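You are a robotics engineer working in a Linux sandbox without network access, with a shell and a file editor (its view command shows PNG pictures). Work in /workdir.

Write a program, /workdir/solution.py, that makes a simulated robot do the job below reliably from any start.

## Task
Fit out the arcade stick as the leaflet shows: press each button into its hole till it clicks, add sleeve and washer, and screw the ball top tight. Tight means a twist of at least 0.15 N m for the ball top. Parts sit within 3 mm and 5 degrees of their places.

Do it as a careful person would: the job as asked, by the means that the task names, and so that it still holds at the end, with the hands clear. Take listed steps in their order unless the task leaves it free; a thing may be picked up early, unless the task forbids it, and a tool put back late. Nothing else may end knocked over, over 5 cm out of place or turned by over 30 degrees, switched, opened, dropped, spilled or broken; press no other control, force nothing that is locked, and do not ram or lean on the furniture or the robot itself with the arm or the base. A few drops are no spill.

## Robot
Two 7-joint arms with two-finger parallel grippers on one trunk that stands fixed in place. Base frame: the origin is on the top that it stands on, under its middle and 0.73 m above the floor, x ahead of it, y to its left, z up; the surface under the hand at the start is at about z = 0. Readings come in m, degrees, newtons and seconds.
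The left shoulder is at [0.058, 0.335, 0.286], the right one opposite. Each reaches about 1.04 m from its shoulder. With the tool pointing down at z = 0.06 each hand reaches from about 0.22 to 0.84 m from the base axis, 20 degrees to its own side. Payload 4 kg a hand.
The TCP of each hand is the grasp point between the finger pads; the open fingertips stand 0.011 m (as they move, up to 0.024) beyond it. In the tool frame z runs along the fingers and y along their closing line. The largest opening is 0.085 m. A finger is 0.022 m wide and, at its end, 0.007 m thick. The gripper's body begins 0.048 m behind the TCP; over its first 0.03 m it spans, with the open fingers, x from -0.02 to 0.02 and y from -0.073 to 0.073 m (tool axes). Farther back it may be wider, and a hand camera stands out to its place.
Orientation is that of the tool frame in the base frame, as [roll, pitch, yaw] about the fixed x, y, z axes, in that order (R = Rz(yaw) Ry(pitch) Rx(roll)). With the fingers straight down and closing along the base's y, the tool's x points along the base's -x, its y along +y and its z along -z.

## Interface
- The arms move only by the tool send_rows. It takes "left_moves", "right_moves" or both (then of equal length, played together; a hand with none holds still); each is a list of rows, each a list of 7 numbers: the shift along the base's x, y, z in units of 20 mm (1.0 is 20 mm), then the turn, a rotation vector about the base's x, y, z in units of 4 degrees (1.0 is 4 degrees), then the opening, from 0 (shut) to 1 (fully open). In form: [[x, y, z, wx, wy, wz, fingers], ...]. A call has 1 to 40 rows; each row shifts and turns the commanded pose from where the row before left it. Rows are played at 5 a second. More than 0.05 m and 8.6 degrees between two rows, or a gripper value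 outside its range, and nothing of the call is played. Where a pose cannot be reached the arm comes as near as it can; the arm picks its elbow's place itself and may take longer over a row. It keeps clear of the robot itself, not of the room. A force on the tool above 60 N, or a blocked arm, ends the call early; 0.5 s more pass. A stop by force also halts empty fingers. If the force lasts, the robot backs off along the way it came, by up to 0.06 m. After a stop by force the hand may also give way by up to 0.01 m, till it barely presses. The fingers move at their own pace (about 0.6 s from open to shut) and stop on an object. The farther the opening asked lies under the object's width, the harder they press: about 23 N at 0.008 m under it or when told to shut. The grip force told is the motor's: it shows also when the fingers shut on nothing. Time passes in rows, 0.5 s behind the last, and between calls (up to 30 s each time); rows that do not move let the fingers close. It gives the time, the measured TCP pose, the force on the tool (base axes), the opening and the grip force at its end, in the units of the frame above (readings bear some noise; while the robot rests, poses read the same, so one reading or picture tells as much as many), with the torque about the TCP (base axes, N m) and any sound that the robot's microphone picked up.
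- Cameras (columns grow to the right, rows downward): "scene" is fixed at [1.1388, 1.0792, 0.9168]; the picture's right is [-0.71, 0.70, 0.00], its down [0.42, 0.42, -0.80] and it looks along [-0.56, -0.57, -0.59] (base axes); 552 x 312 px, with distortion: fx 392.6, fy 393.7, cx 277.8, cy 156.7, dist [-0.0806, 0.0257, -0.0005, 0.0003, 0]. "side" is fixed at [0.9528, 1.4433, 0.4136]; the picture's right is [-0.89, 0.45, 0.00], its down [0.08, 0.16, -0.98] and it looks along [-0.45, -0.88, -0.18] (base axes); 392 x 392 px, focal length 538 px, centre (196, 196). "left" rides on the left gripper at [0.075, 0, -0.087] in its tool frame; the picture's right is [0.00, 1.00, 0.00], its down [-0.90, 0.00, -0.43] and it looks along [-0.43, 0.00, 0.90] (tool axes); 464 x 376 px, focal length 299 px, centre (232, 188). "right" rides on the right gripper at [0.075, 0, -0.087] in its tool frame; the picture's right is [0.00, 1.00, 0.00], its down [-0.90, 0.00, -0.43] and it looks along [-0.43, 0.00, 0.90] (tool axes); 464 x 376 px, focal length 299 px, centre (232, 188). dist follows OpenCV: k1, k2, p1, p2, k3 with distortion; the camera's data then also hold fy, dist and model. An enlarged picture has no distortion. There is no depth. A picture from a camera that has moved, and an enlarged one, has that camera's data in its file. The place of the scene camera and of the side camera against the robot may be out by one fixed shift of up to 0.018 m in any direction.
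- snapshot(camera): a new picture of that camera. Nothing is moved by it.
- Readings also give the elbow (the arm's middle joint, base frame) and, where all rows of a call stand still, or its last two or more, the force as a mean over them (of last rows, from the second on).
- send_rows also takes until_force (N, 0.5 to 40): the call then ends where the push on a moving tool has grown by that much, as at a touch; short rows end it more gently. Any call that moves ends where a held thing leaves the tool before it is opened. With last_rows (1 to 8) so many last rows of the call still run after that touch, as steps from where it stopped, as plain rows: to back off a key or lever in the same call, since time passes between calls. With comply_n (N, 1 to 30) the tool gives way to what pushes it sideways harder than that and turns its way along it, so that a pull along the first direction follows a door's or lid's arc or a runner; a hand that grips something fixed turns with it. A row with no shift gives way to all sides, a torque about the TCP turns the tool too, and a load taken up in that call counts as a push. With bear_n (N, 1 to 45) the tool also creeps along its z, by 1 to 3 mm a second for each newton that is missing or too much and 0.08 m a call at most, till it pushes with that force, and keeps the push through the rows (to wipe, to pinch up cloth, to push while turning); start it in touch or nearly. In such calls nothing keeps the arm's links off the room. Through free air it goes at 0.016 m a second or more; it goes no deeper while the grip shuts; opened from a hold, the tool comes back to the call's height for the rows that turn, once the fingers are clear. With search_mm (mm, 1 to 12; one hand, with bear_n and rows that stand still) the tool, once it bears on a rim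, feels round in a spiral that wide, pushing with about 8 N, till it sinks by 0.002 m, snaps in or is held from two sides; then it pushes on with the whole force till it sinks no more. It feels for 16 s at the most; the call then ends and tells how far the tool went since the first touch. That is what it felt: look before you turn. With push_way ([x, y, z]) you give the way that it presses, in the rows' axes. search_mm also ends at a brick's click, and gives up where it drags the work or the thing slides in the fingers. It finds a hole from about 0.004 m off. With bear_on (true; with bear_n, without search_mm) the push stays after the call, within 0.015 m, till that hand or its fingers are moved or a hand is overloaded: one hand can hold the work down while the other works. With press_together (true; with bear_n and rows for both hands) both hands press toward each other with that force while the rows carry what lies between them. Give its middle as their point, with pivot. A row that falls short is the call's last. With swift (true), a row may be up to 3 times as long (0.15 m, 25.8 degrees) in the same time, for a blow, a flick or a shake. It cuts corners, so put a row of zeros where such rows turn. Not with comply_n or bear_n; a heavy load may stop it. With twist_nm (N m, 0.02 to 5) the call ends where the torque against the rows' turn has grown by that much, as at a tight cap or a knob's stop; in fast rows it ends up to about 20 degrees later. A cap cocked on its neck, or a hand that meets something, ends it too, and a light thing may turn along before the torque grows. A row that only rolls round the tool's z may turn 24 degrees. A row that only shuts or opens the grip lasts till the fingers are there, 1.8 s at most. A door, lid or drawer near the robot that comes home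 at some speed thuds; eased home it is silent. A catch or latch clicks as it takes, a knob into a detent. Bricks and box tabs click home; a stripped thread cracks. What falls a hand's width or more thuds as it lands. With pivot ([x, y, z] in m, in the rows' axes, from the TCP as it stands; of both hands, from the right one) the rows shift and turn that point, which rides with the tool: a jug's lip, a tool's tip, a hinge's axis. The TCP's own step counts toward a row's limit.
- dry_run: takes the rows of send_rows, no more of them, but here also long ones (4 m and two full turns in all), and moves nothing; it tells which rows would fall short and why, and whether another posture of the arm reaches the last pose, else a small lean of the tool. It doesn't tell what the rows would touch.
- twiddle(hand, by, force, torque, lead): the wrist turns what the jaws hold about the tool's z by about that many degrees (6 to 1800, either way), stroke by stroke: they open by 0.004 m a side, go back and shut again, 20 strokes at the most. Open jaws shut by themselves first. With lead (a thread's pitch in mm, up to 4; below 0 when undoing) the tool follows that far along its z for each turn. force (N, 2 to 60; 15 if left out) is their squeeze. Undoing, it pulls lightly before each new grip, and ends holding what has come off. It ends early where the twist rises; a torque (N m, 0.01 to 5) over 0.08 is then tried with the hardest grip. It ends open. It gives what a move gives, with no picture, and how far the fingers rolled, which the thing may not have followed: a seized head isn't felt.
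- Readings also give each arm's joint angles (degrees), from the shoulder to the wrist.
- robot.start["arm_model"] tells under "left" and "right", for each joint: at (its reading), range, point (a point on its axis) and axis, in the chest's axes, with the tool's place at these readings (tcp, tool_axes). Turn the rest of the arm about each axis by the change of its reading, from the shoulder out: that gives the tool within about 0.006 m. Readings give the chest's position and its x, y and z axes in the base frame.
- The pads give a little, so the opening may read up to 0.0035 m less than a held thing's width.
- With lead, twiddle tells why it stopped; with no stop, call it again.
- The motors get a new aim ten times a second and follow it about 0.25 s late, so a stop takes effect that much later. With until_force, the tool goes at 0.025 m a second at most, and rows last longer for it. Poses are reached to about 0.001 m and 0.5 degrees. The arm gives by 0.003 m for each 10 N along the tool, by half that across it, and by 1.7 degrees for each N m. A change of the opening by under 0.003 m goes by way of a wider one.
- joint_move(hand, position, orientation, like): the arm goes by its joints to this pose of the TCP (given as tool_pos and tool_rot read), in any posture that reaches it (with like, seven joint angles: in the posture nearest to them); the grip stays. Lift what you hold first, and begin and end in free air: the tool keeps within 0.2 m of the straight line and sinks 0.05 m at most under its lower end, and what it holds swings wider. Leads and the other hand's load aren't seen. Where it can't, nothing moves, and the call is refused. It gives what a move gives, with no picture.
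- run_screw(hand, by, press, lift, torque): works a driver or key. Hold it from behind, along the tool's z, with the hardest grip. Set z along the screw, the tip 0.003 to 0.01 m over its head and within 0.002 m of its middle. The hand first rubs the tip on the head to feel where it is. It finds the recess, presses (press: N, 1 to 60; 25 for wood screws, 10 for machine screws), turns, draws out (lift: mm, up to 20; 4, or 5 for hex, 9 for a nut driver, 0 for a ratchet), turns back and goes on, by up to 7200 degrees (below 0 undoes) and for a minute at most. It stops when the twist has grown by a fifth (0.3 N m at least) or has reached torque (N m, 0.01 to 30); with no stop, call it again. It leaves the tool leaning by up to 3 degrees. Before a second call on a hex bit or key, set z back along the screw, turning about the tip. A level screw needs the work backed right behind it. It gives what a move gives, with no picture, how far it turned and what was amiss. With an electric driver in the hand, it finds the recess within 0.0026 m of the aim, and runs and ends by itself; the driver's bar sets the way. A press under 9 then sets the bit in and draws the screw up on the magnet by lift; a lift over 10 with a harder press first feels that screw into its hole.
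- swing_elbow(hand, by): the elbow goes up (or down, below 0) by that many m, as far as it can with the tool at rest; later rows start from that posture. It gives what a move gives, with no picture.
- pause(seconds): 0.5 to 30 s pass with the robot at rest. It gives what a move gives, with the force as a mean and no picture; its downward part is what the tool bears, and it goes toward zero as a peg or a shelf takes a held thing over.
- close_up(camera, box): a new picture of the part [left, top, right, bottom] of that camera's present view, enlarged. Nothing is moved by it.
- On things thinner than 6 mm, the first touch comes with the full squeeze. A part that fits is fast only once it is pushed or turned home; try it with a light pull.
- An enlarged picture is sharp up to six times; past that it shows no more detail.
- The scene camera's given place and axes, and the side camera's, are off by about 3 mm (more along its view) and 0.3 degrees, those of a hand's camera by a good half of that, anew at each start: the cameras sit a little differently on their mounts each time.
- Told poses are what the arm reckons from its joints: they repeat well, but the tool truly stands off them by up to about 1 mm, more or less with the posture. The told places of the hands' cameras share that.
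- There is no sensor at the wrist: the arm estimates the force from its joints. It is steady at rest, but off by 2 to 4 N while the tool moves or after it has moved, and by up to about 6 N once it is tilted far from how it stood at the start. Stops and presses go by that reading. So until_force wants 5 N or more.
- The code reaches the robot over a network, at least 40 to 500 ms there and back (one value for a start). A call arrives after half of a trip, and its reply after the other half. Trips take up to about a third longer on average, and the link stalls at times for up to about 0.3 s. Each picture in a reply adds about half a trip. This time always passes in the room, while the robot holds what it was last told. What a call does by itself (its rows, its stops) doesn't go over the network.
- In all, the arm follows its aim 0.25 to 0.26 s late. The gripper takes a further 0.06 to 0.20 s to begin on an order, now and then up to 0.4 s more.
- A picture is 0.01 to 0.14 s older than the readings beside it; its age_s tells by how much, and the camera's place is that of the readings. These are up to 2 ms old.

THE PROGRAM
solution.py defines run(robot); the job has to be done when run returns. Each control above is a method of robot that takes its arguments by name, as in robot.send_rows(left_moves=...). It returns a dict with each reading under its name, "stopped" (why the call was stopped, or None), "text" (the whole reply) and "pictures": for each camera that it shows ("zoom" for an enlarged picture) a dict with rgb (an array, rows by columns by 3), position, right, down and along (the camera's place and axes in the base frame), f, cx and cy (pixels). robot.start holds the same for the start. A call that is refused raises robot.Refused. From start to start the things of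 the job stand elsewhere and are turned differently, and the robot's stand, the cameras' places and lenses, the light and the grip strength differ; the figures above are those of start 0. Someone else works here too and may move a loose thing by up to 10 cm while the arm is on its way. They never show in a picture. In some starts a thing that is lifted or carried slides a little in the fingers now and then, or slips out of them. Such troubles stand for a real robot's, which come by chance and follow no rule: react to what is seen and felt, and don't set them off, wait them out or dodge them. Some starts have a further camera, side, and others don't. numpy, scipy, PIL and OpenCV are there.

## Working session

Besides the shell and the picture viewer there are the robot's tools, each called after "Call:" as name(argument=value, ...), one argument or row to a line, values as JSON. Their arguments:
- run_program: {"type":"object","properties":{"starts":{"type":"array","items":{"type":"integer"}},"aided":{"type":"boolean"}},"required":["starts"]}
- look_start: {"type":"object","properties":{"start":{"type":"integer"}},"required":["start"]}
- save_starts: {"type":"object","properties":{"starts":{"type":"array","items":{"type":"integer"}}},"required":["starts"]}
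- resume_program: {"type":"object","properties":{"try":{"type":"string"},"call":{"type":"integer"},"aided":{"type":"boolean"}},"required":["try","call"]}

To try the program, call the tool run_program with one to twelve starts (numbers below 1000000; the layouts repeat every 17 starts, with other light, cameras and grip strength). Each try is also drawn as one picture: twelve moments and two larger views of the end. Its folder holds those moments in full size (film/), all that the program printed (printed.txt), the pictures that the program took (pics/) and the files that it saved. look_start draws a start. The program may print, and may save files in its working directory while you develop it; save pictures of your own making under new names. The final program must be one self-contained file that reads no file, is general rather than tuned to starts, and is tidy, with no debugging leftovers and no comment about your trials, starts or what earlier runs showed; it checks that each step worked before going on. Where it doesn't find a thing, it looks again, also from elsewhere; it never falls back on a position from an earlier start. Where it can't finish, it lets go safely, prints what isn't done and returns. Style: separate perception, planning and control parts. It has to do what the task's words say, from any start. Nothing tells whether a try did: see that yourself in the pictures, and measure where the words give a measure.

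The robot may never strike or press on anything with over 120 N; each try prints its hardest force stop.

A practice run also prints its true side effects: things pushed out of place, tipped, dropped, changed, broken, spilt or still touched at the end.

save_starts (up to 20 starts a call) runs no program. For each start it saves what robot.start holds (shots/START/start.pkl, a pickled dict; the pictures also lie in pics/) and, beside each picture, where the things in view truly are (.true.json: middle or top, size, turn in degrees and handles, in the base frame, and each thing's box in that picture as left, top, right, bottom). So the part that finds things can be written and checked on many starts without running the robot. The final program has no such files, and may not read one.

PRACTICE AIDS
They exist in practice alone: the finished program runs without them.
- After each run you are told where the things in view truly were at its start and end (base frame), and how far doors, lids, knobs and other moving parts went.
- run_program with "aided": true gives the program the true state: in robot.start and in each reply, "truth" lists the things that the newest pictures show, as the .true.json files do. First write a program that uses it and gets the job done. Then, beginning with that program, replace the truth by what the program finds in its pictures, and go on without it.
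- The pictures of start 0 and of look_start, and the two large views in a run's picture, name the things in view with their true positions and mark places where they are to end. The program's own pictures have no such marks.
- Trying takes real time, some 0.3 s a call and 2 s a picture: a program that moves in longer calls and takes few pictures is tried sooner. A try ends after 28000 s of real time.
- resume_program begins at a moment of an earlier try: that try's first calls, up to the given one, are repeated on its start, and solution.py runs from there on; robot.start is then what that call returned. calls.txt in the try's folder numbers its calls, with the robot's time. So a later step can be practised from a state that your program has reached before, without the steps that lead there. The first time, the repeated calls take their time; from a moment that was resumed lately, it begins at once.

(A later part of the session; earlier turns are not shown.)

```bash
cd /workdir && cat src/30_planning.py
```

```text
# ======================================================================================
# Planning
# ======================================================================================

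HOVER = 0.108           # the hand and its load travel above this height, which clears the things on the table
MAX_SLANT = 62          # degrees that the tool may point away from straight down
APPROACH_PLAY = 0.011   # how much wider than a part the fingers stand when they come for it
RELEASE_PLAY = 0.005    # and when they let go of it


@dataclass(frozen=True)
class Fitting:
    """Heights of a part's grip point over the panel on its way in."""
    entry: float        # where it first meets its hole or the shaft
    caught: float       # where it can no longer miss
    releases: tuple     # where it may be let go, the best first
    tilts: tuple = (0,)     # degrees by which it may be askew


BUTTON_FITTING = Fitting(0.0255, 0.0200, (0.007, 0.0105, 0.014, 0.018))
FITTINGS = {BIG_BUTTON: BUTTON_FITTING, START_BUTTON: BUTTON_FITTING,
            SLEEVE: Fitting(0.060, 0.046, (0.019, 0.027, 0.035)),
            WASHER: Fitting(0.036, 0.024, (0.009, 0.013, 0.018), tilts=(0, 6)),
            BALL: Fitting(0.051, 0.0485, (0.044,))}


def apply(R, v):
    return np.einsum("...ij,...j->...i", R, v)


class Chain:
    """Kinematics of one arm, for many postures at once."""
    SWIVELS = np.radians(np.arange(-100, 101, 20))

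    def __init__(self, model, chest):
        self.limits = np.radians(model["range"])
        self.points = chest.to_world(model["point"])
        self.axes = unit(model["axis"]) @ chest.R.T
        self.tcp = chest.to_world(model["tcp"])
        self.tool = chest.R @ Rotation.from_matrix(np.transpose(model["tool_axes"])).as_matrix()
        straight = self.forward(-np.radians(model["at"])[None])
        self.tcp, self.tool, self.points, self.axes = (x[0] for x in straight)
        self.signs = np.sign([a[2] if i % 2 == 0 else a[1] for i, a in enumerate(self.axes)])
        self.shoulder = self.points[1]

    def forward(self, q):
        """TCP, tool axes, joint points and joint axes of the postures q."""
        R, t = np.tile(np.eye(3), (len(q), 1, 1)), np.zeros((len(q), 3))
        points, axes = [], []
        for i in range(7):
            points.append(R @ self.points[i] + t)
            axes.append(R @ self.axes[i])
            R = R @ spin(self.axes[i], q[:, i])
            t = points[-1] - R @ self.points[i]
        return R @ self.tcp + t, R @ self.tool, np.stack(points, 1), np.stack(axes, 1)

    def pose(self, q):
        p, R, _, _ = self.forward(q[None])
        return Pose(p[0], R[0])

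    def track(self, q, p, R, steps=4):
        """Takes the postures q to the poses (p, R) by least joint motion; tells which arrive."""
        for step in range(steps + 1):
            tcp, tool, points, axes = self.forward(q)
            twist = 0.5 * np.cross(tool, R, axis=1).sum(2)
            error = np.concatenate([p - tcp, 0.3 * twist], 1)
            if step < steps:
                J = np.concatenate([np.cross(axes, tcp[:, None] - points), 0.3 * axes], 2)
                normal = J.transpose(0, 2, 1) @ J + 2e-5 * np.eye(6)
                dq = (J @ np.linalg.solve(normal, error[..., None]))[..., 0]
                q = q + dq * np.minimum(1, 0.4 / (np.abs(dq).max(1, keepdims=True) + 1e-9))
        return q, length(error) < 5e-4

    def slack(self, q):
        """Degrees left to the nearest joint limit; a stretched elbow and a wound-up shoulder count as limits."""
        room = np.degrees(np.minimum(q - self.limits[:, 0], self.limits[:, 1] - q))
        bend = np.degrees(q[:, 3])
        room[:, 3] = np.minimum(bend - 14, 3 * (np.degrees(self.limits[3, 1]) - bend))
        winding = np.degrees(q[:, [0, 2]] @ self.signs[[0, 2]])
        return np.minimum(room.min(1), 175 - np.abs(winding))

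    def solve(self, p, R):
        """Postures that reach the poses (p, R), and for each the number of its pose."""
        upper, fore = np.diff(self.points[[1, 3, 5], 2])
        reach = p - R[:, :, 2] * (self.tcp[2] - self.points[5, 2]) - self.shoulder
        index = np.repeat(np.flatnonzero((length(reach) > 0.22) & (length(reach) < upper + fore)),
                          len(self.SWIVELS))
        if not len(index):
            return np.zeros((0, 7)), index
        swivel = np.resize(self.SWIVELS, len(index))[:, None]
        span, n = length(reach[index])[:, None], unit(reach[index])
        side = unit(np.cross(UP, n))
        out = np.cos(swivel) * np.cross(n, side) + np.sin(swivel) * side
        along = (upper ** 2 - fore ** 2 + span ** 2) / (2 * span)
        z = (along * n + np.sqrt(np.maximum(upper ** 2 - along ** 2, 0)) * out) / upper
        y = np.cross(out, n)
        arm = np.stack([np.cross(y, z), y, z], 2)
        bend = np.arccos(np.clip((span[:, 0] ** 2 - upper ** 2 - fore ** 2) / (2 * upper * fore), -1, 1))
        wrist = (arm @ spin([0.0, 1.0, 0.0], bend)).transpose(0, 2, 1) @ R[index] @ self.tool.T
        q = np.concatenate([np.column_stack([self._zyz(arm, a), bend, self._zyz(wrist, b)])
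                            for a in (1, -1) for b in (1, -1)]) * self.signs
        index = np.tile(index, 4)
        keep = self.slack(q) > -10
        q, arrived = self.track(q[keep], p[index[keep]], R[index[keep]], 3)
        good = arrived & (self.slack(q) > 3)
        return q[good], index[keep][good]

    @staticmethod
    def _zyz(M, sign):
        return np.column_stack([np.arctan2(sign * M[:, 1, 2], sign * M[:, 0, 2]),
                                sign * np.arccos(np.clip(M[:, 2, 2], -1, 1)),
                                np.arctan2(sign * M[:, 2, 1], -sign * M[:, 2, 0])])

    def links(self, q):
        """Shoulder, elbow, wrist, the root of the gripper, the TCP and the camera of each posture."""
        tcp, tool, points, _ = self.forward(q)
        return np.stack([points[:, 1], points[:, 3], points[:, 5], tcp - 0.11 * tool[:, :, 2], tcp,
                         tcp + tool @ np.array([0.07, 0.0, -0.12])], 1)

    @cached_property
    def rest_postures(self):
        """Postures with the hand near the shoulder and well over the table."""
        azimuth, radius, height, yaw, pitch = (x.ravel() for x in np.meshgrid(
            np.sign(self.shoulder[1]) * np.arange(-60, 121, 20), (0.2, 0.27, 0.35), (0.19, 0.26, 0.34),
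            (-90, 0, 90, 180), (0, 25)))
        p = self.shoulder * [1, 1, 0] + radius[:, None] * direction(azimuth, 0 * azimuth + 90).T + height[:, None] * UP
        q = self.solve(p, tool_axes(azimuth + yaw, pitch))[0]
        return q[self.slack(q) > 8]


def box_distance(local, low, high):
    d = np.maximum(low - local, local - high)
    return length(np.maximum(d, 0)) + np.minimum(d.max(-1), 0)


def cylinder_distance(points, base, axis, radius, bottom, top):
    offset = points - base
    h = offset @ axis
    out = np.sqrt(np.maximum(np.einsum("...i,...i", offset, offset) - h * h, 0)) - radius
    over = np.maximum(bottom - h, h - top)
    return np.hypot(np.maximum(out, 0), np.maximum(over, 0)) + np.minimum(np.maximum(out, over), 0)


def segment_distance(points, a, b):
    t = np.clip(np.sum((points - a) * (b - a), -1) / np.sum((b - a) ** 2, -1), 0, 1)
    return length(points - a - t[..., None] * (b - a))


def outside_hull(spots, corners):
    """How far spots (x, y) lie outside the convex hull of others; below 0 inside."""
    hull = cv2.convexHull(np.array(corners, np.float32))[:, 0].astype(float)
    outward = unit(np.roll(hull, -1, 0) - hull)[:, ::-1] * [1, -1]
    return (spots @ outward.T - np.sum(hull * outward, 1)).max(-1)


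def part_distance(points, part):
    if part.shape is BALL:
        return length(points - part.centre) - BALL.radius
    return np.min([cylinder_distance(points, part.centre, part.axis, max(a[0], b[0]), a[1], b[1])
                   for a, b in part.shape.walls], 0)


def hand_spheres(gap):
    """Spheres (x, y, z, radius) that cover the gripper and its camera, in the tool frame."""
    y, z = gap / 2, tip_reach(gap)
    finger = [(x, y + dy, z - dz, 0.0) for x in (-FINGER_HALF_WIDTH, 0.0, FINGER_HALF_WIDTH)
              for dy, dz in ((0, 0), (0.007, 0), (0.0135, 0.007))]
    finger += [(x, y + 0.0065, z - dz, 0.007) for x in (-0.005, 0.005) for dz in (0.016, 0.026, 0.036)]
    finger += [(0, y + 0.015, z - 0.055, 0.02), (0, (y + 0.065) / 2, -0.05, 0.023), (0, 0.054, -0.078, 0.023)]
    finger = np.array(finger)
    body = [(0, 0, -0.075, 0.03), (0, 0, -0.115, 0.04), (0, 0, -0.155, 0.042), (-0.04, 0, -0.1, 0.026),
            (0.079, 0, -0.1, 0.028), (0.05, 0, -0.115, 0.016),
            (0.06, -0.028, -0.153, 0.024), (0.06, 0.028, -0.153, 0.024)]
    return np.concatenate([finger, finger * [1, -1, 1, 1], body])


def load_spheres(held):
    """Spheres that cover a held part, in the tool frame."""
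    shape = held.shape
    if shape in (BALL, WASHER):
        return np.array([[*held.centre, shape.radius]])
    heights = np.linspace(shape.bottom + 0.6 * shape.radius, shape.top - 0.5 * shape.radius, 3)
    return np.array([[*(held.centre + h * held.axis), 1.15 * shape.radius] for h in heights])


def place_spheres(p, R, spheres):
    return p[:, None] + np.einsum("nij,kj->nki", R, spheres[:, :3])


def lowest_point(p, R, spheres):
    return (place_spheres(p, R, spheres)[..., 2] - spheres[:, 3]).min(1)


@dataclass
class Obstacles:
    """Distance to all that one arm must not touch. Things known only roughly are padded."""
    world: World
    own: Chain
    other_links: np.ndarray
    parts: list
    floor: float = MAT_THICKNESS
    cloth_give: float = 0.0     # how far the hand may brush into the cloth

    def without(self, part):
        return replace(self, parts=[p for p in self.parts
                                    if p.kind != part.kind or length(p.centre - part.centre) > 0.012])

    def with_floor(self, height):
        return replace(self, floor=height)

    def robot(self, points):
        """The post between the arms and the other arm."""
        a = self.other_links
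        found = [cylinder_distance(points, np.zeros(3), UP, 0.051, 0.0, 0.09),
                 box_distance(points, np.array([-0.11, -0.036, 0.075]), np.array([0.074, 0.036, 0.125])),
                 segment_distance(points, np.array([0.0, 0.0, 0.11]), np.array([-0.24, 0.0, 1.05])) - 0.05,
                 segment_distance(points, a[0] * [1, 1, 0], a[0]) - 0.07,
                 segment_distance(points, a[0], a[1]) - 0.085, segment_distance(points, a[1], a[2]) - 0.08,
                 segment_distance(points, a[2], a[3]) - 0.075, segment_distance(points, a[3], a[4]) - 0.095,
                 length(points - a[5]) - 0.08]
        return np.min(found, 0)

    def room(self, points):
        """The table, the leaflet's stand, the wall with its shelf behind it, and the next workplace."""
        found = points[..., 2] - self.floor
        if self.world.leaflet is None:
            return found
        local = self.world.leaflet.to_local(points)
        slope = unit(LEAFLET_TOP)
        sheet = local[..., 2] * slope[1] - local[..., 1] * slope[2]
        stand = np.max([sheet, np.abs(local[..., 0]) - LEAFLET_HALF_WIDTH, local[..., 2] - LEAFLET_TOP[2]], 0)
        shelf = box_distance(local, np.array([-9, -0.04, 0.63]), np.array([9, 9, 9]))
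        brackets = box_distance(local, np.array([-9, 0.14, 0.5]), np.array([9, 9, 9]))
        neighbour = box_distance(local, np.array([0.7, -9, -9]), np.array([9, 9, 0.28]))
        return np.min([found, stand - 0.008, 0.175 - local[..., 1], shelf, brackets, neighbour], 0)

    def things(self, points):
        """The case with its shaft and the parts; beyond 0.06 m the distance to a part is not told."""
        world, found = self.world, np.full(points.shape[:-1], np.inf)
        if world.case is not None:
            local = world.case.to_local(points)
            found = np.minimum(box_distance(local, np.r_[-CASE_HALF, -PANEL_HEIGHT], np.r_[CASE_HALF, 0]),
                               cylinder_distance(local, np.r_[RINGS[STICK, :2], 0], UP, 0.0045, 0, STUD_TOP))
        for part in self.parts:
            near = (np.abs(points - part.centre) < 0.1).all(-1)
            found[near] = np.minimum(found[near], part_distance(points[near], part))
        return found

    def clearance(self, points, radii):
        """Least distance from each row of spheres to anything."""
        found = np.min([self.robot(points), self.room(points), self.things(points),
                        self.world.cloth.distance(points) + self.cloth_give], 0)
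        return (found - radii).min(-1)

    def hand_clearance(self, p, R, spheres):
        points = place_spheres(p, R, spheres)
        column = segment_distance(points, self.own.shoulder * [1, 1, 0], self.own.shoulder) - 0.062
        return np.minimum(self.clearance(points, spheres[:, 3]), (column - spheres[:, 3]).min(-1))

    def arm_clearance(self, q):
        links = self.own.links(q)
        points = np.concatenate([links[:, [i]] + t[:, None] * (links[:, [i + 1]] - links[:, [i]])
                                 for i, t in enumerate((np.linspace(0.3, 1, 6), np.linspace(0.2, 1, 5),
                                                        np.array([0.25, 0.5])))], 1)
        found = np.minimum(self.robot(points), self.room(points))
        found = np.minimum(found, points[..., 2] - 0.1)
        return np.minimum(found.min(1) - 0.048, segment_distance(links[:, 5], links[:, 0], links[:, 1]) - 0.095)

    def posture_clearance(self, q, spheres):
        p, R, _, _ = self.own.forward(q)
        return np.minimum(self.hand_clearance(p, R, spheres), self.arm_clearance(q))


@dataclass
class Reach:
    """A way to bring the tool to a pose: the posture over it, from where it goes straight in."""
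    cost: float
    hover: np.ndarray
    pose: Pose
    clearance: float
    index: int      # of the pose among those offered


def travel_time(a, b):
    return np.degrees(np.abs(a - b)).max(-1) / 20


def rank_reaches(obstacles, q_now, p, R, back, spheres, cost=0.0, need=0.001, count=6):
    """The best ways to reach one of the poses (p, R), each from a hover at p + back."""
    if not len(p):
        return []
    chain = obstacles.own
    back, cost = np.broadcast_to(back, p.shape), np.broadcast_to(cost, len(p))
    clear = obstacles.hand_clearance(p, R, spheres)
    index = np.flatnonzero(clear > need)
    if back.any():
        for share in (0.15, 0.35, 0.65, 1.0):
            index = index[obstacles.hand_clearance(p[index] + share * back[index], R[index], spheres) > need]
    cost = cost + 150 * np.maximum(0.012 - clear, 0)
    index = index[np.argsort(cost[index], kind="stable")]
    for batch in np.array_split(index, max(1, len(index) // 150)):
        hover, which = chain.solve(p[batch] + back[batch], R[batch])
        which = batch[which]
        if not len(which):
            continue
        q, arrived = chain.track(hover, p[which], R[which])
        slack = np.minimum(chain.slack(hover), chain.slack(q))
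< truncated lines 308-362 >
...chain.forward(nodes)[0][:, 2] * (cost > 0)
        for _ in range(120):
            for i, j in blocked:
                cost[i, j] = cost[j, i] = 0
            distance, previous = dijkstra(cost, indices=0, return_predecessors=True)
            if not np.isfinite(distance[1]):
                break
            path = [1]
            while path[0] != 0:
                path.insert(0, previous[path[0]])
            for edge in zip(path, path[1:]):
                if edge not in free and not is_free(nodes[edge[0]], nodes[edge[1]]):
                    blocked.add(edge)
                    break
                free.add(edge)
            else:
                return list(nodes[path[1:]])
    return None


def plan_views(obstacles, q_now, target, distances, spheres, slant=0.0, earlier=(), side=None):
    """Ways to aim the hand's camera at a point, about slant degrees off the vertical, unlike the earlier views.

    side is the direction from the point toward the camera's wanted place, if that matters.
    """
    yaw, pitch, distance = (x.ravel() for x in np.meshgrid(np.arange(0, 360, 20), np.arange(-26, 50, 12), distances))
    R = tool_axes(yaw, pitch)
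    along = R @ CAMERA_AXES[2]
    p = target - along * distance[:, None] - R @ CAMERA_PLACE
    cost = 0.06 * np.abs(angle_between(along, -UP) - slant) + 15 * np.abs(distance - distances[0])
    if side is not None:
        cost = cost + 0.1 * angle_between(along[:, :2], -side[:2])
    for view in earlier:
        cost = cost + 0.08 * np.maximum(1.3 * slant - angle_between(along, view.axes[2]), 0)
        cost = cost + 0.04 * np.maximum(90 - angle_between(R[:, :, 1], view.axes[0]), 0)
    return rank_reaches(obstacles.with_floor(HOVER - 0.025), q_now, p, R, np.zeros(3), spheres, cost, need=0.025)


def plan_parking(obstacles, q_now, work, other_shoulder):
    """Postures in which this arm is out of the other's way to the work, the best first; it stays if it may."""
    chain = obstacles.own
    q = np.concatenate([q_now[None], chain.rest_postures])
    links = chain.links(q)
    body = np.concatenate([links[:, 1:], (links[:, 1:] + links[:, :-1]) / 2], 1)[..., :2]
    apart = np.min([segment_distance(body, other_shoulder[:2], spot[:2]).min(1) for spot in work], 0)
    cost = 0.3 * travel_time(q, q_now) + 3 * length(links[:, 4] - links[0, 4]) - 25 * np.minimum(apart, 0.24)
    near = np.argsort(cost)[:2500]
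    room = obstacles.with_floor(HOVER + 0.02).posture_clearance(q[near], hand_spheres(FULL_GAP))
    room[near == 0] = 0.07
    order = np.argsort(cost[near] - 20 * np.minimum(room, 0.07))
    return np.concatenate([q[near[order[room[order] > 0.02][:6]]], q[:1]])


def rise_to_hover(p, R, spheres):
    return np.maximum(HOVER - lowest_point(p, R, spheres), 0.045)[:, None]


def plain_grip(kind, lean):
    """A part as it sits in the fingers, in the tool frame, when the tool leans from its axis by some degrees."""
    shape = SHAPES[kind]
    return Part(kind, (tip_reach(shape.width) - shape.bite) * UP, UP @ tool_axes(0, lean))


@dataclass
class Grasp:
    reach: Reach
    held: Part      # as it will sit in the fingers
    low: bool       # the fingertips have to go down to the floor
    widths: tuple   # the least and the most that the fingers may close on


def lies_flat(world, part):
    """Whether a part is the washer, with no room for the fingertips to reach under it."""
    return (part.shape is WASHER and part.tilt < 6
            and (world.over_case(part.centre) or part.lowest < world.floor_under(part) + 0.005))


def plan_flat_grasps(obstacles, q_now, washer, lean, noise):
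    """Ways to set a corner of each fingertip down beside a washer that lies flat."""
    R, axis = washer.frame.R @ tool_axes(np.arange(0, 360, 10), lean), UP @ tool_axes(0, lean)
    held = Part(washer.kind, np.array([-0.008 * np.sign(axis[0]), 0, tip_reach(WASHER.width) + 0.0003]), axis)
    p, spheres = washer.centre - R @ held.centre, hand_spheres(WASHER.width + APPROACH_PLAY)
    reaches = rank_reaches(obstacles.with_floor(-0.02), q_now, p, R, UP * rise_to_hover(p, R, spheres), spheres,
                           noise(len(p)), need=0.0012)
    return [Grasp(r, held, True, (WASHER.width,) * 2) for r in reaches]


def plan_grasps(obstacles, q_now, part, lean, noise):
    """Ways to grip a part with the tool leaning from its axis; noise(n) gives n costs that vary the choice."""
    if lies_flat(obstacles.world, part):
        return plan_flat_grasps(obstacles, q_now, part, lean, noise) if 15 < abs(lean) < 25 else []
    shape, floor = part.shape, obstacles.world.floor_under(part)
    R = part.frame.R @ tool_axes(np.arange(0, 360, 10), lean)
    R = R[(angle_between(R[:, :, 2], -UP) < MAX_SLANT) & (np.abs(R[:, 2, 1]) < 0.37)]
    p = part.centre - R[:, :, 2] * (tip_reach(shape.width) - shape.bite)
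    spheres = np.concatenate([hand_spheres(shape.width + APPROACH_PLAY), hand_spheres(shape.width)[:9]])
    padded = spheres + np.outer(spheres[:, 3] > 0.01, [0, 0, 0, 0.004])
    rise = np.maximum(floor + 0.002 - lowest_point(p, R, padded), 0)
    p = p + rise[:, None] * (UP - R[:, :, 1] * R[:, 2, 1:2]) / (1 - R[:, 2, 1:2] ** 2)
    grip = np.einsum("nji,nj->ni", R, part.centre - p + 0.0016 * UP * (rise[:, None] > 0))
    keep = (grip[:, 2] < tip_reach(shape.width) + 0.0005 * (shape is SLEEVE) - 0.0004) & (np.abs(grip[:, 0]) < 0.008)
    p, R, rise, grip = (np.concatenate([x[keep]] * 2) for x in (p, R, rise, grip))
    slanted = np.arange(len(p)) >= len(p) / 2
    way = np.where(slanted[:, None], R[:, :, 2] / R[:, 2:, 2], UP)
    cost = 0.015 * angle_between(R[:, :, 2], -UP) + 3 * np.abs(R[:, 2, 1]) + 2 * slanted + noise(len(p))
    reaches = rank_reaches(obstacles.with_floor(-0.02), q_now, p, R, way * rise_to_hover(p, R, spheres),
                           hand_spheres(shape.width + APPROACH_PLAY), cost + 0.04 * abs(lean), need=0.0012)
    return [Grasp(r, Part(part.kind, grip[r.index], part.axis @ r.pose.R), rise[r.index] > 0, (shape.width,) * 2)
            for r in reaches]


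def squared_up(held):
    """The closing fingers turn a part that lies roughly across them till it lies flat against their pads."""
    return held if held.shape is BALL or abs(held.axis[1]) > 0.6 else held.turned_to(unit(held.axis * [1, 0, 1]))


def plan_pinch(obstacles, q_now, part, can_follow, noise):
    """Ways to pinch a part from above whichever way it lies, only to get it out of a tight place."""
    shape, floor, cloth = part.shape, obstacles.world.floor_under(part), obstacles.world.cloth
    obstacles = replace(obstacles.without(part), floor=-0.02, cloth_give=0.04)
    widest = max(Part(part.kind, part.centre, direction(90, tilt)).span for tilt in range(0, 91, 5))
    grasps = []
    for width, asides in ((shape.width + 0.002, (0, -5, 5, -10, 10)), (widest, (0, -6, 6))):
        heading = np.degrees(np.arctan2(part.axis[1], part.axis[0]))
        yaw, pitch, aside = (x.ravel() for x in np.meshgrid(heading + np.arange(0, 360, 10), (0, 18, -18, 36, -36),
                                                            asides))
        R = tool_axes(yaw, pitch)
        p = part.middle + R[:, :, 0] * aside[:, None] / 1000 - R[:, :, 2] * (tip_reach(shape.width) - 0.008)
        spheres = hand_spheres(width + APPROACH_PLAY)
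        rise = floor + 0.002 - lowest_point(p, R, np.concatenate([spheres, hand_spheres(shape.width)]))
        p = p + np.maximum(rise, 0)[:, None] * UP
        oblique = np.abs(np.sin(2 * np.radians(angle_between(R[:, :, 1], part.axis)))) * (shape is not BALL)
        to_cloth = cloth.distance(place_spheres(p, R, spheres)) - spheres[:, 3]
        cost = (0.04 * np.abs(pitch) + 0.15 * np.abs(aside) + 4 * oblique + noise(len(p))
                + 500 * np.maximum(0.006 - to_cloth[:, spheres[:, 3] == 0].min(1), 0)
                + 150 * np.maximum(0.006 - to_cloth.min(1), 0))
        fits = np.flatnonzero([part.in_frame(Pose(part.centre, axes)).span <= width + 1e-4 for axes in R])
        p, R, cost, rise = p[fits], R[fits], cost[fits], rise[fits]
        reaches = rank_reaches(obstacles, q_now, p, R, UP * rise_to_hover(p, R, spheres), spheres, cost, 0.0012)
        grasps += [Grasp(r, squared_up(part.in_frame(r.pose)), rise[r.index] > 0, (1.6 * shape.radius, width))
                   for r in reaches]
    grasps = sorted(grasps, key=lambda g: g.reach.cost)[:6]
    return grasps if grasps and can_follow(grasps[0].held, grasps[0].reach.hover) else []


def plan_pick(obstacles, q_now, part, max_lean, can_follow, noise):
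    """The best grasps of a part among those after which can_follow(held, posture) finds a way on."""
    found = []
    for size in (x for x in (0, 10, 19, 29, 45, 57, 72, 87, 102, 117, 132) if x <= max_lean):
        for lean in {size, -size}:
            grasps = plan_grasps(obstacles, q_now, part, lean, noise)
            if grasps and can_follow(grasps[0].held, grasps[0].reach.hover):
                found += grasps
        if any(g.reach.clearance > 0.0035 and g.reach.cost < 8 for g in found):
            break
    return sorted(found, key=lambda g: g.reach.cost)[:6]


def blindness(world, p, R):
    """A cost for poses over the case from which the hand's camera sees few of the printed rings."""
    rings = world.case.to_world(RINGS * [1, 1, 0])
    x = (np.einsum("nji,nkj->nki", R, rings - p[:, None]) - CAMERA_PLACE) @ CAMERA_AXES.T
    in_sight = (np.abs(x[..., 0]) < 0.7 * x[..., 2]) & (np.abs(x[..., 1] + 0.2 * x[..., 2]) < 0.4 * x[..., 2])
    return 0.3 * np.maximum(3 - in_sight.sum(1), 0)


def plan_carry(obstacles, q_now, held, centres, costs, frame, tilt, need, drawback):
    """Ways to bring the held part's grip point to one of the centres, its axis tilted from the frame's z.

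    drawback(p, R) gives a further cost for each pose of the tool.
    """
    down = tool_axes(0, 0)
    R = np.concatenate([frame @ spin(UP, np.radians(np.arange(0, 360, 12)))
                        @ align(down @ held.axis, direction(azimuth, tilt)) @ down
                        for azimuth in ((0, 180) if tilt else (0,))])
    R = R[angle_between(R[:, :, 2], -UP) < MAX_SLANT]
    p = (np.reshape(centres, (-1, 1, 3)) - R @ held.centre).reshape(-1, 3)
    R, costs = np.tile(R, (len(centres), 1, 1)), np.repeat(costs, len(R))
    spheres = hand_spheres(held.span + RELEASE_PLAY)
    back = UP * rise_to_hover(p, R, np.concatenate([spheres, load_spheres(held)]))
    return rank_reaches(obstacles, q_now, p, R, back, spheres, costs + drawback(p, R), need)


def plan_insertion(obstacles, q_now, held, step):
    if angle_between(held.axis, -UP) > held.shape.max_lean + 6:
        return []
    world, heights = obstacles.world, np.array(FITTINGS[held.shape].releases)
    for tilt in FITTINGS[held.shape].tilts:
        reaches = plan_carry(obstacles, q_now, held, [world.home(step, h).centre for h in heights],
                             250 * (heights - heights[0]), world.case.R, tilt, 0.002,
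                             lambda p, R: blindness(world, p + 0.03 * UP, R))
        if reaches:
            return reaches
    return []


def pose_for(held, target, R):
    """The tool's pose, turned least from R, that puts the held part on the target."""
    askew = rotvec_of(align(R @ held.axis, target.axis))
    R = turn(unit(askew) * max(length(askew) - np.radians(FITTINGS[held.shape].tilts[-1]), 0)) @ R
    return Pose(target.centre - R @ held.centre, R)


def release_pose(obstacles, q_now, held, step, R):
    """The lowest pose on the way in at which the opened fingers touch nothing, or None."""
    for height in FITTINGS[held.shape].releases:
        pose = pose_for(held, obstacles.world.home(step, height), R)
        p, axes = pose.p[None], pose.R[None]
        q, arrived = obstacles.own.track(q_now[None], p, axes, 6)
        if (obstacles.hand_clearance(p, axes, hand_spheres(held.shape.width + RELEASE_PLAY))[0] > 0.0012
                and arrived[0] and obstacles.own.slack(q)[0] > 2):
            return pose
    return None


def free_spots(obstacles, near, shoulders):
    """Level spots with room around them and in easy reach from one of the shoulders, and a cost for each."""
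    world = obstacles.world
    spots = np.unique(np.round(np.reshape(world.level, (-1, 2)) / 0.002), axis=0) * 0.002
    spots = spots[outside_hull(spots, world.table) < 0.005]
    spots = np.concatenate([spots, [near[:2]]])
    points = np.column_stack([spots, np.full(len(spots), 0.02)])
    room = np.min([obstacles.things(points), world.cloth.distance(points) - 0.01, obstacles.robot(points) - 0.04], 0)
    strain = np.min([np.abs(length(spots - s[:2]) - 0.45) for s in shoulders], 0)
    cost = 4 * length(spots - near[:2]) + 60 * np.maximum(0.055 - room, 0) + 25 * np.maximum(strain - 0.15, 0)
    cost[-1] += 3
    chosen = []
    for k in np.argsort(cost):
        if room[k] > 0.022 and strain[k] < 0.26 and all(length(spots[k] - spots[j]) > 0.03 for j in chosen):
            chosen.append(k)
    return spots[chosen[:14]], cost[chosen[:14]]


def plan_put_down(obstacles, q_now, held, shoulders, tilts, noise):
    """Ways to set the held part down at the first of the tilts that the grip allows, for an arm to take it again."""
    spots, costs = free_spots(obstacles, obstacles.own.pose(q_now).p, shoulders)

    def next_grasp(p, R):
        """A lying part is taken next with the hand leaning toward its head."""
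        if not 0 < tilt < 135:
            return noise(len(p))
        axis = R @ held.axis
        then = tool_axes(np.degrees(np.arctan2(axis[:, 1], axis[:, 0])), -42)
        tcp = p + R @ held.centre - then[:, :, 2] * plain_grip(held.kind, 0).centre[2]
        room = obstacles.with_floor(-0.03).hand_clearance(tcp, then, hand_spheres(held.shape.width + APPROACH_PLAY))
        strain = np.min([np.abs(length((tcp - 0.29 * then[:, :, 2] - s)[:, :2]) - 0.48) for s in shoulders], 0)
        return 30 * np.maximum(strain - 0.12, 0) + 6 * ramp(room, 0.012, 0) + noise(len(p))

    for tilt in tilts:
        height = MAT_THICKNESS - Part(held.kind, np.zeros(3), direction(0, tilt)).lowest
        reaches = plan_carry(obstacles.with_floor(-0.005), q_now, held, np.c_[spots, np.full(len(spots), height)],
                             costs + noise(len(costs)), np.eye(3), tilt, 0.005, next_grasp)
        if reaches:
            return reaches
    return []


def plan_press(obstacles, q_now, button):
    """Ways to set the shut fingertips on the middle of a button."""
    yaw, lean = (x.ravel() for x in np.meshgrid(np.arange(0, 360, 15), (0, 10, -10, 20, -20)))
    R = button.frame.R @ tool_axes(yaw, lean)
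    low_edge = -np.sign(R[:, :, 0] @ button.axis) * 0.009 * (lean != 0)
    tips = np.column_stack([low_edge, 0 * low_edge, np.full(len(R), tip_reach(0))])
    p = button.centre + button.axis * button.shape.top - apply(R, tips)
    cost = 0.15 * np.abs(lean) + blindness(obstacles.world, p + 0.05 * UP, R)
    return rank_reaches(obstacles.without(button), q_now, p, R, 0.05 * UP, hand_spheres(0), cost)
```

```bash
cd /workdir && grep -n "# case" runs/022_start103/calls.log | awk 'NR%3==1' | cut -c1-140; ls runs/022_start103 | head -20; cat runs/022_start103/printed.txt | head -40
```

```text
10:   # case [310.  466.1  61.6] [-1.11 -1.2  54.46] moved [-0.7 -0.9  3.6] share 0.54
105:   # case [309.2 465.1  58.7] [-0.92 -1.53 54.45] moved [ 0.  -0.2  0.1] share 1.00
157:   # case [308.7 465.6  58.8] [-0.92 -1.55 54.43] moved [ 0.2  0.5 -0.3] share 0.99
214:   # case [308.4 465.7  59. ] [-0.97 -1.51 54.44] moved [-0.   0.3  0.2] share 0.99
277:   # case [308.8 465.4  59. ] [-0.92 -1.52 54.46] moved [ 0.2  0.1 -0. ] share 0.99
328:   # case [308.5 465.6  59. ] [-0.9  -1.53 54.39] moved [-0.1 -0.  -0. ] share 0.99
379:   # case [308.6 465.3  58.9] [-0.89 -1.52 54.44] moved [-0.   0.1 -0.1] share 1.00
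431:   # case [308.4 465.3  58.9] [-0.98 -1.53 54.45] moved [-0.   0.  -0.2] share 0.99
486:   # case [308.4 466.   59. ] [-0.95 -1.48 54.47] moved [-0.1  0.1 -0. ] share 0.99
660:   # case [308.7 465.5  59. ] [-0.95 -1.49 54.47] moved [ 0.2 -0.1  0. ] share 0.99
771:   # case [310.  464.6  59. ] [-0.55 -0.74 54.3 ] moved [-0.5  0.1 -0.1] share 0.93
824:   # case [309.8 465.5  58.4] [-0.48 -0.66 54.43] moved [ 0.1  0.1 -0.2] share 0.99
848:   # case [300.8 459.2  58.8] [-0.84 -1.48 53.36] moved [ 0.4 -0.1  0.3] share 0.99
965:   # case [300.8 458.9  58.9] [-0.91 -1.54 53.34] moved [-0.2  0.3  0. ] share 0.98
calls.log
calls.txt
film
film.png
log.pkl
o020.jpg
o021.jpg
o022.jpg
o023.jpg
o024.jpg
o028.jpg
o029.jpg
o030.jpg
o031.jpg
o032.jpg
o033.jpg
o034.jpg
o035.jpg
o039.jpg
o046.jpg
Step 9 (yellow): the part slipped out of the fingers.
Step 11 (washer): the part slipped out of the fingers.
Step 11 (washer): the part is not in its place.
Step 11 (washer): the fingers did not close on the part.
Step 12 (ball): the part slipped out of the fingers.
Not done: ball
calls 1200 t 2417.9 cpu 282
```

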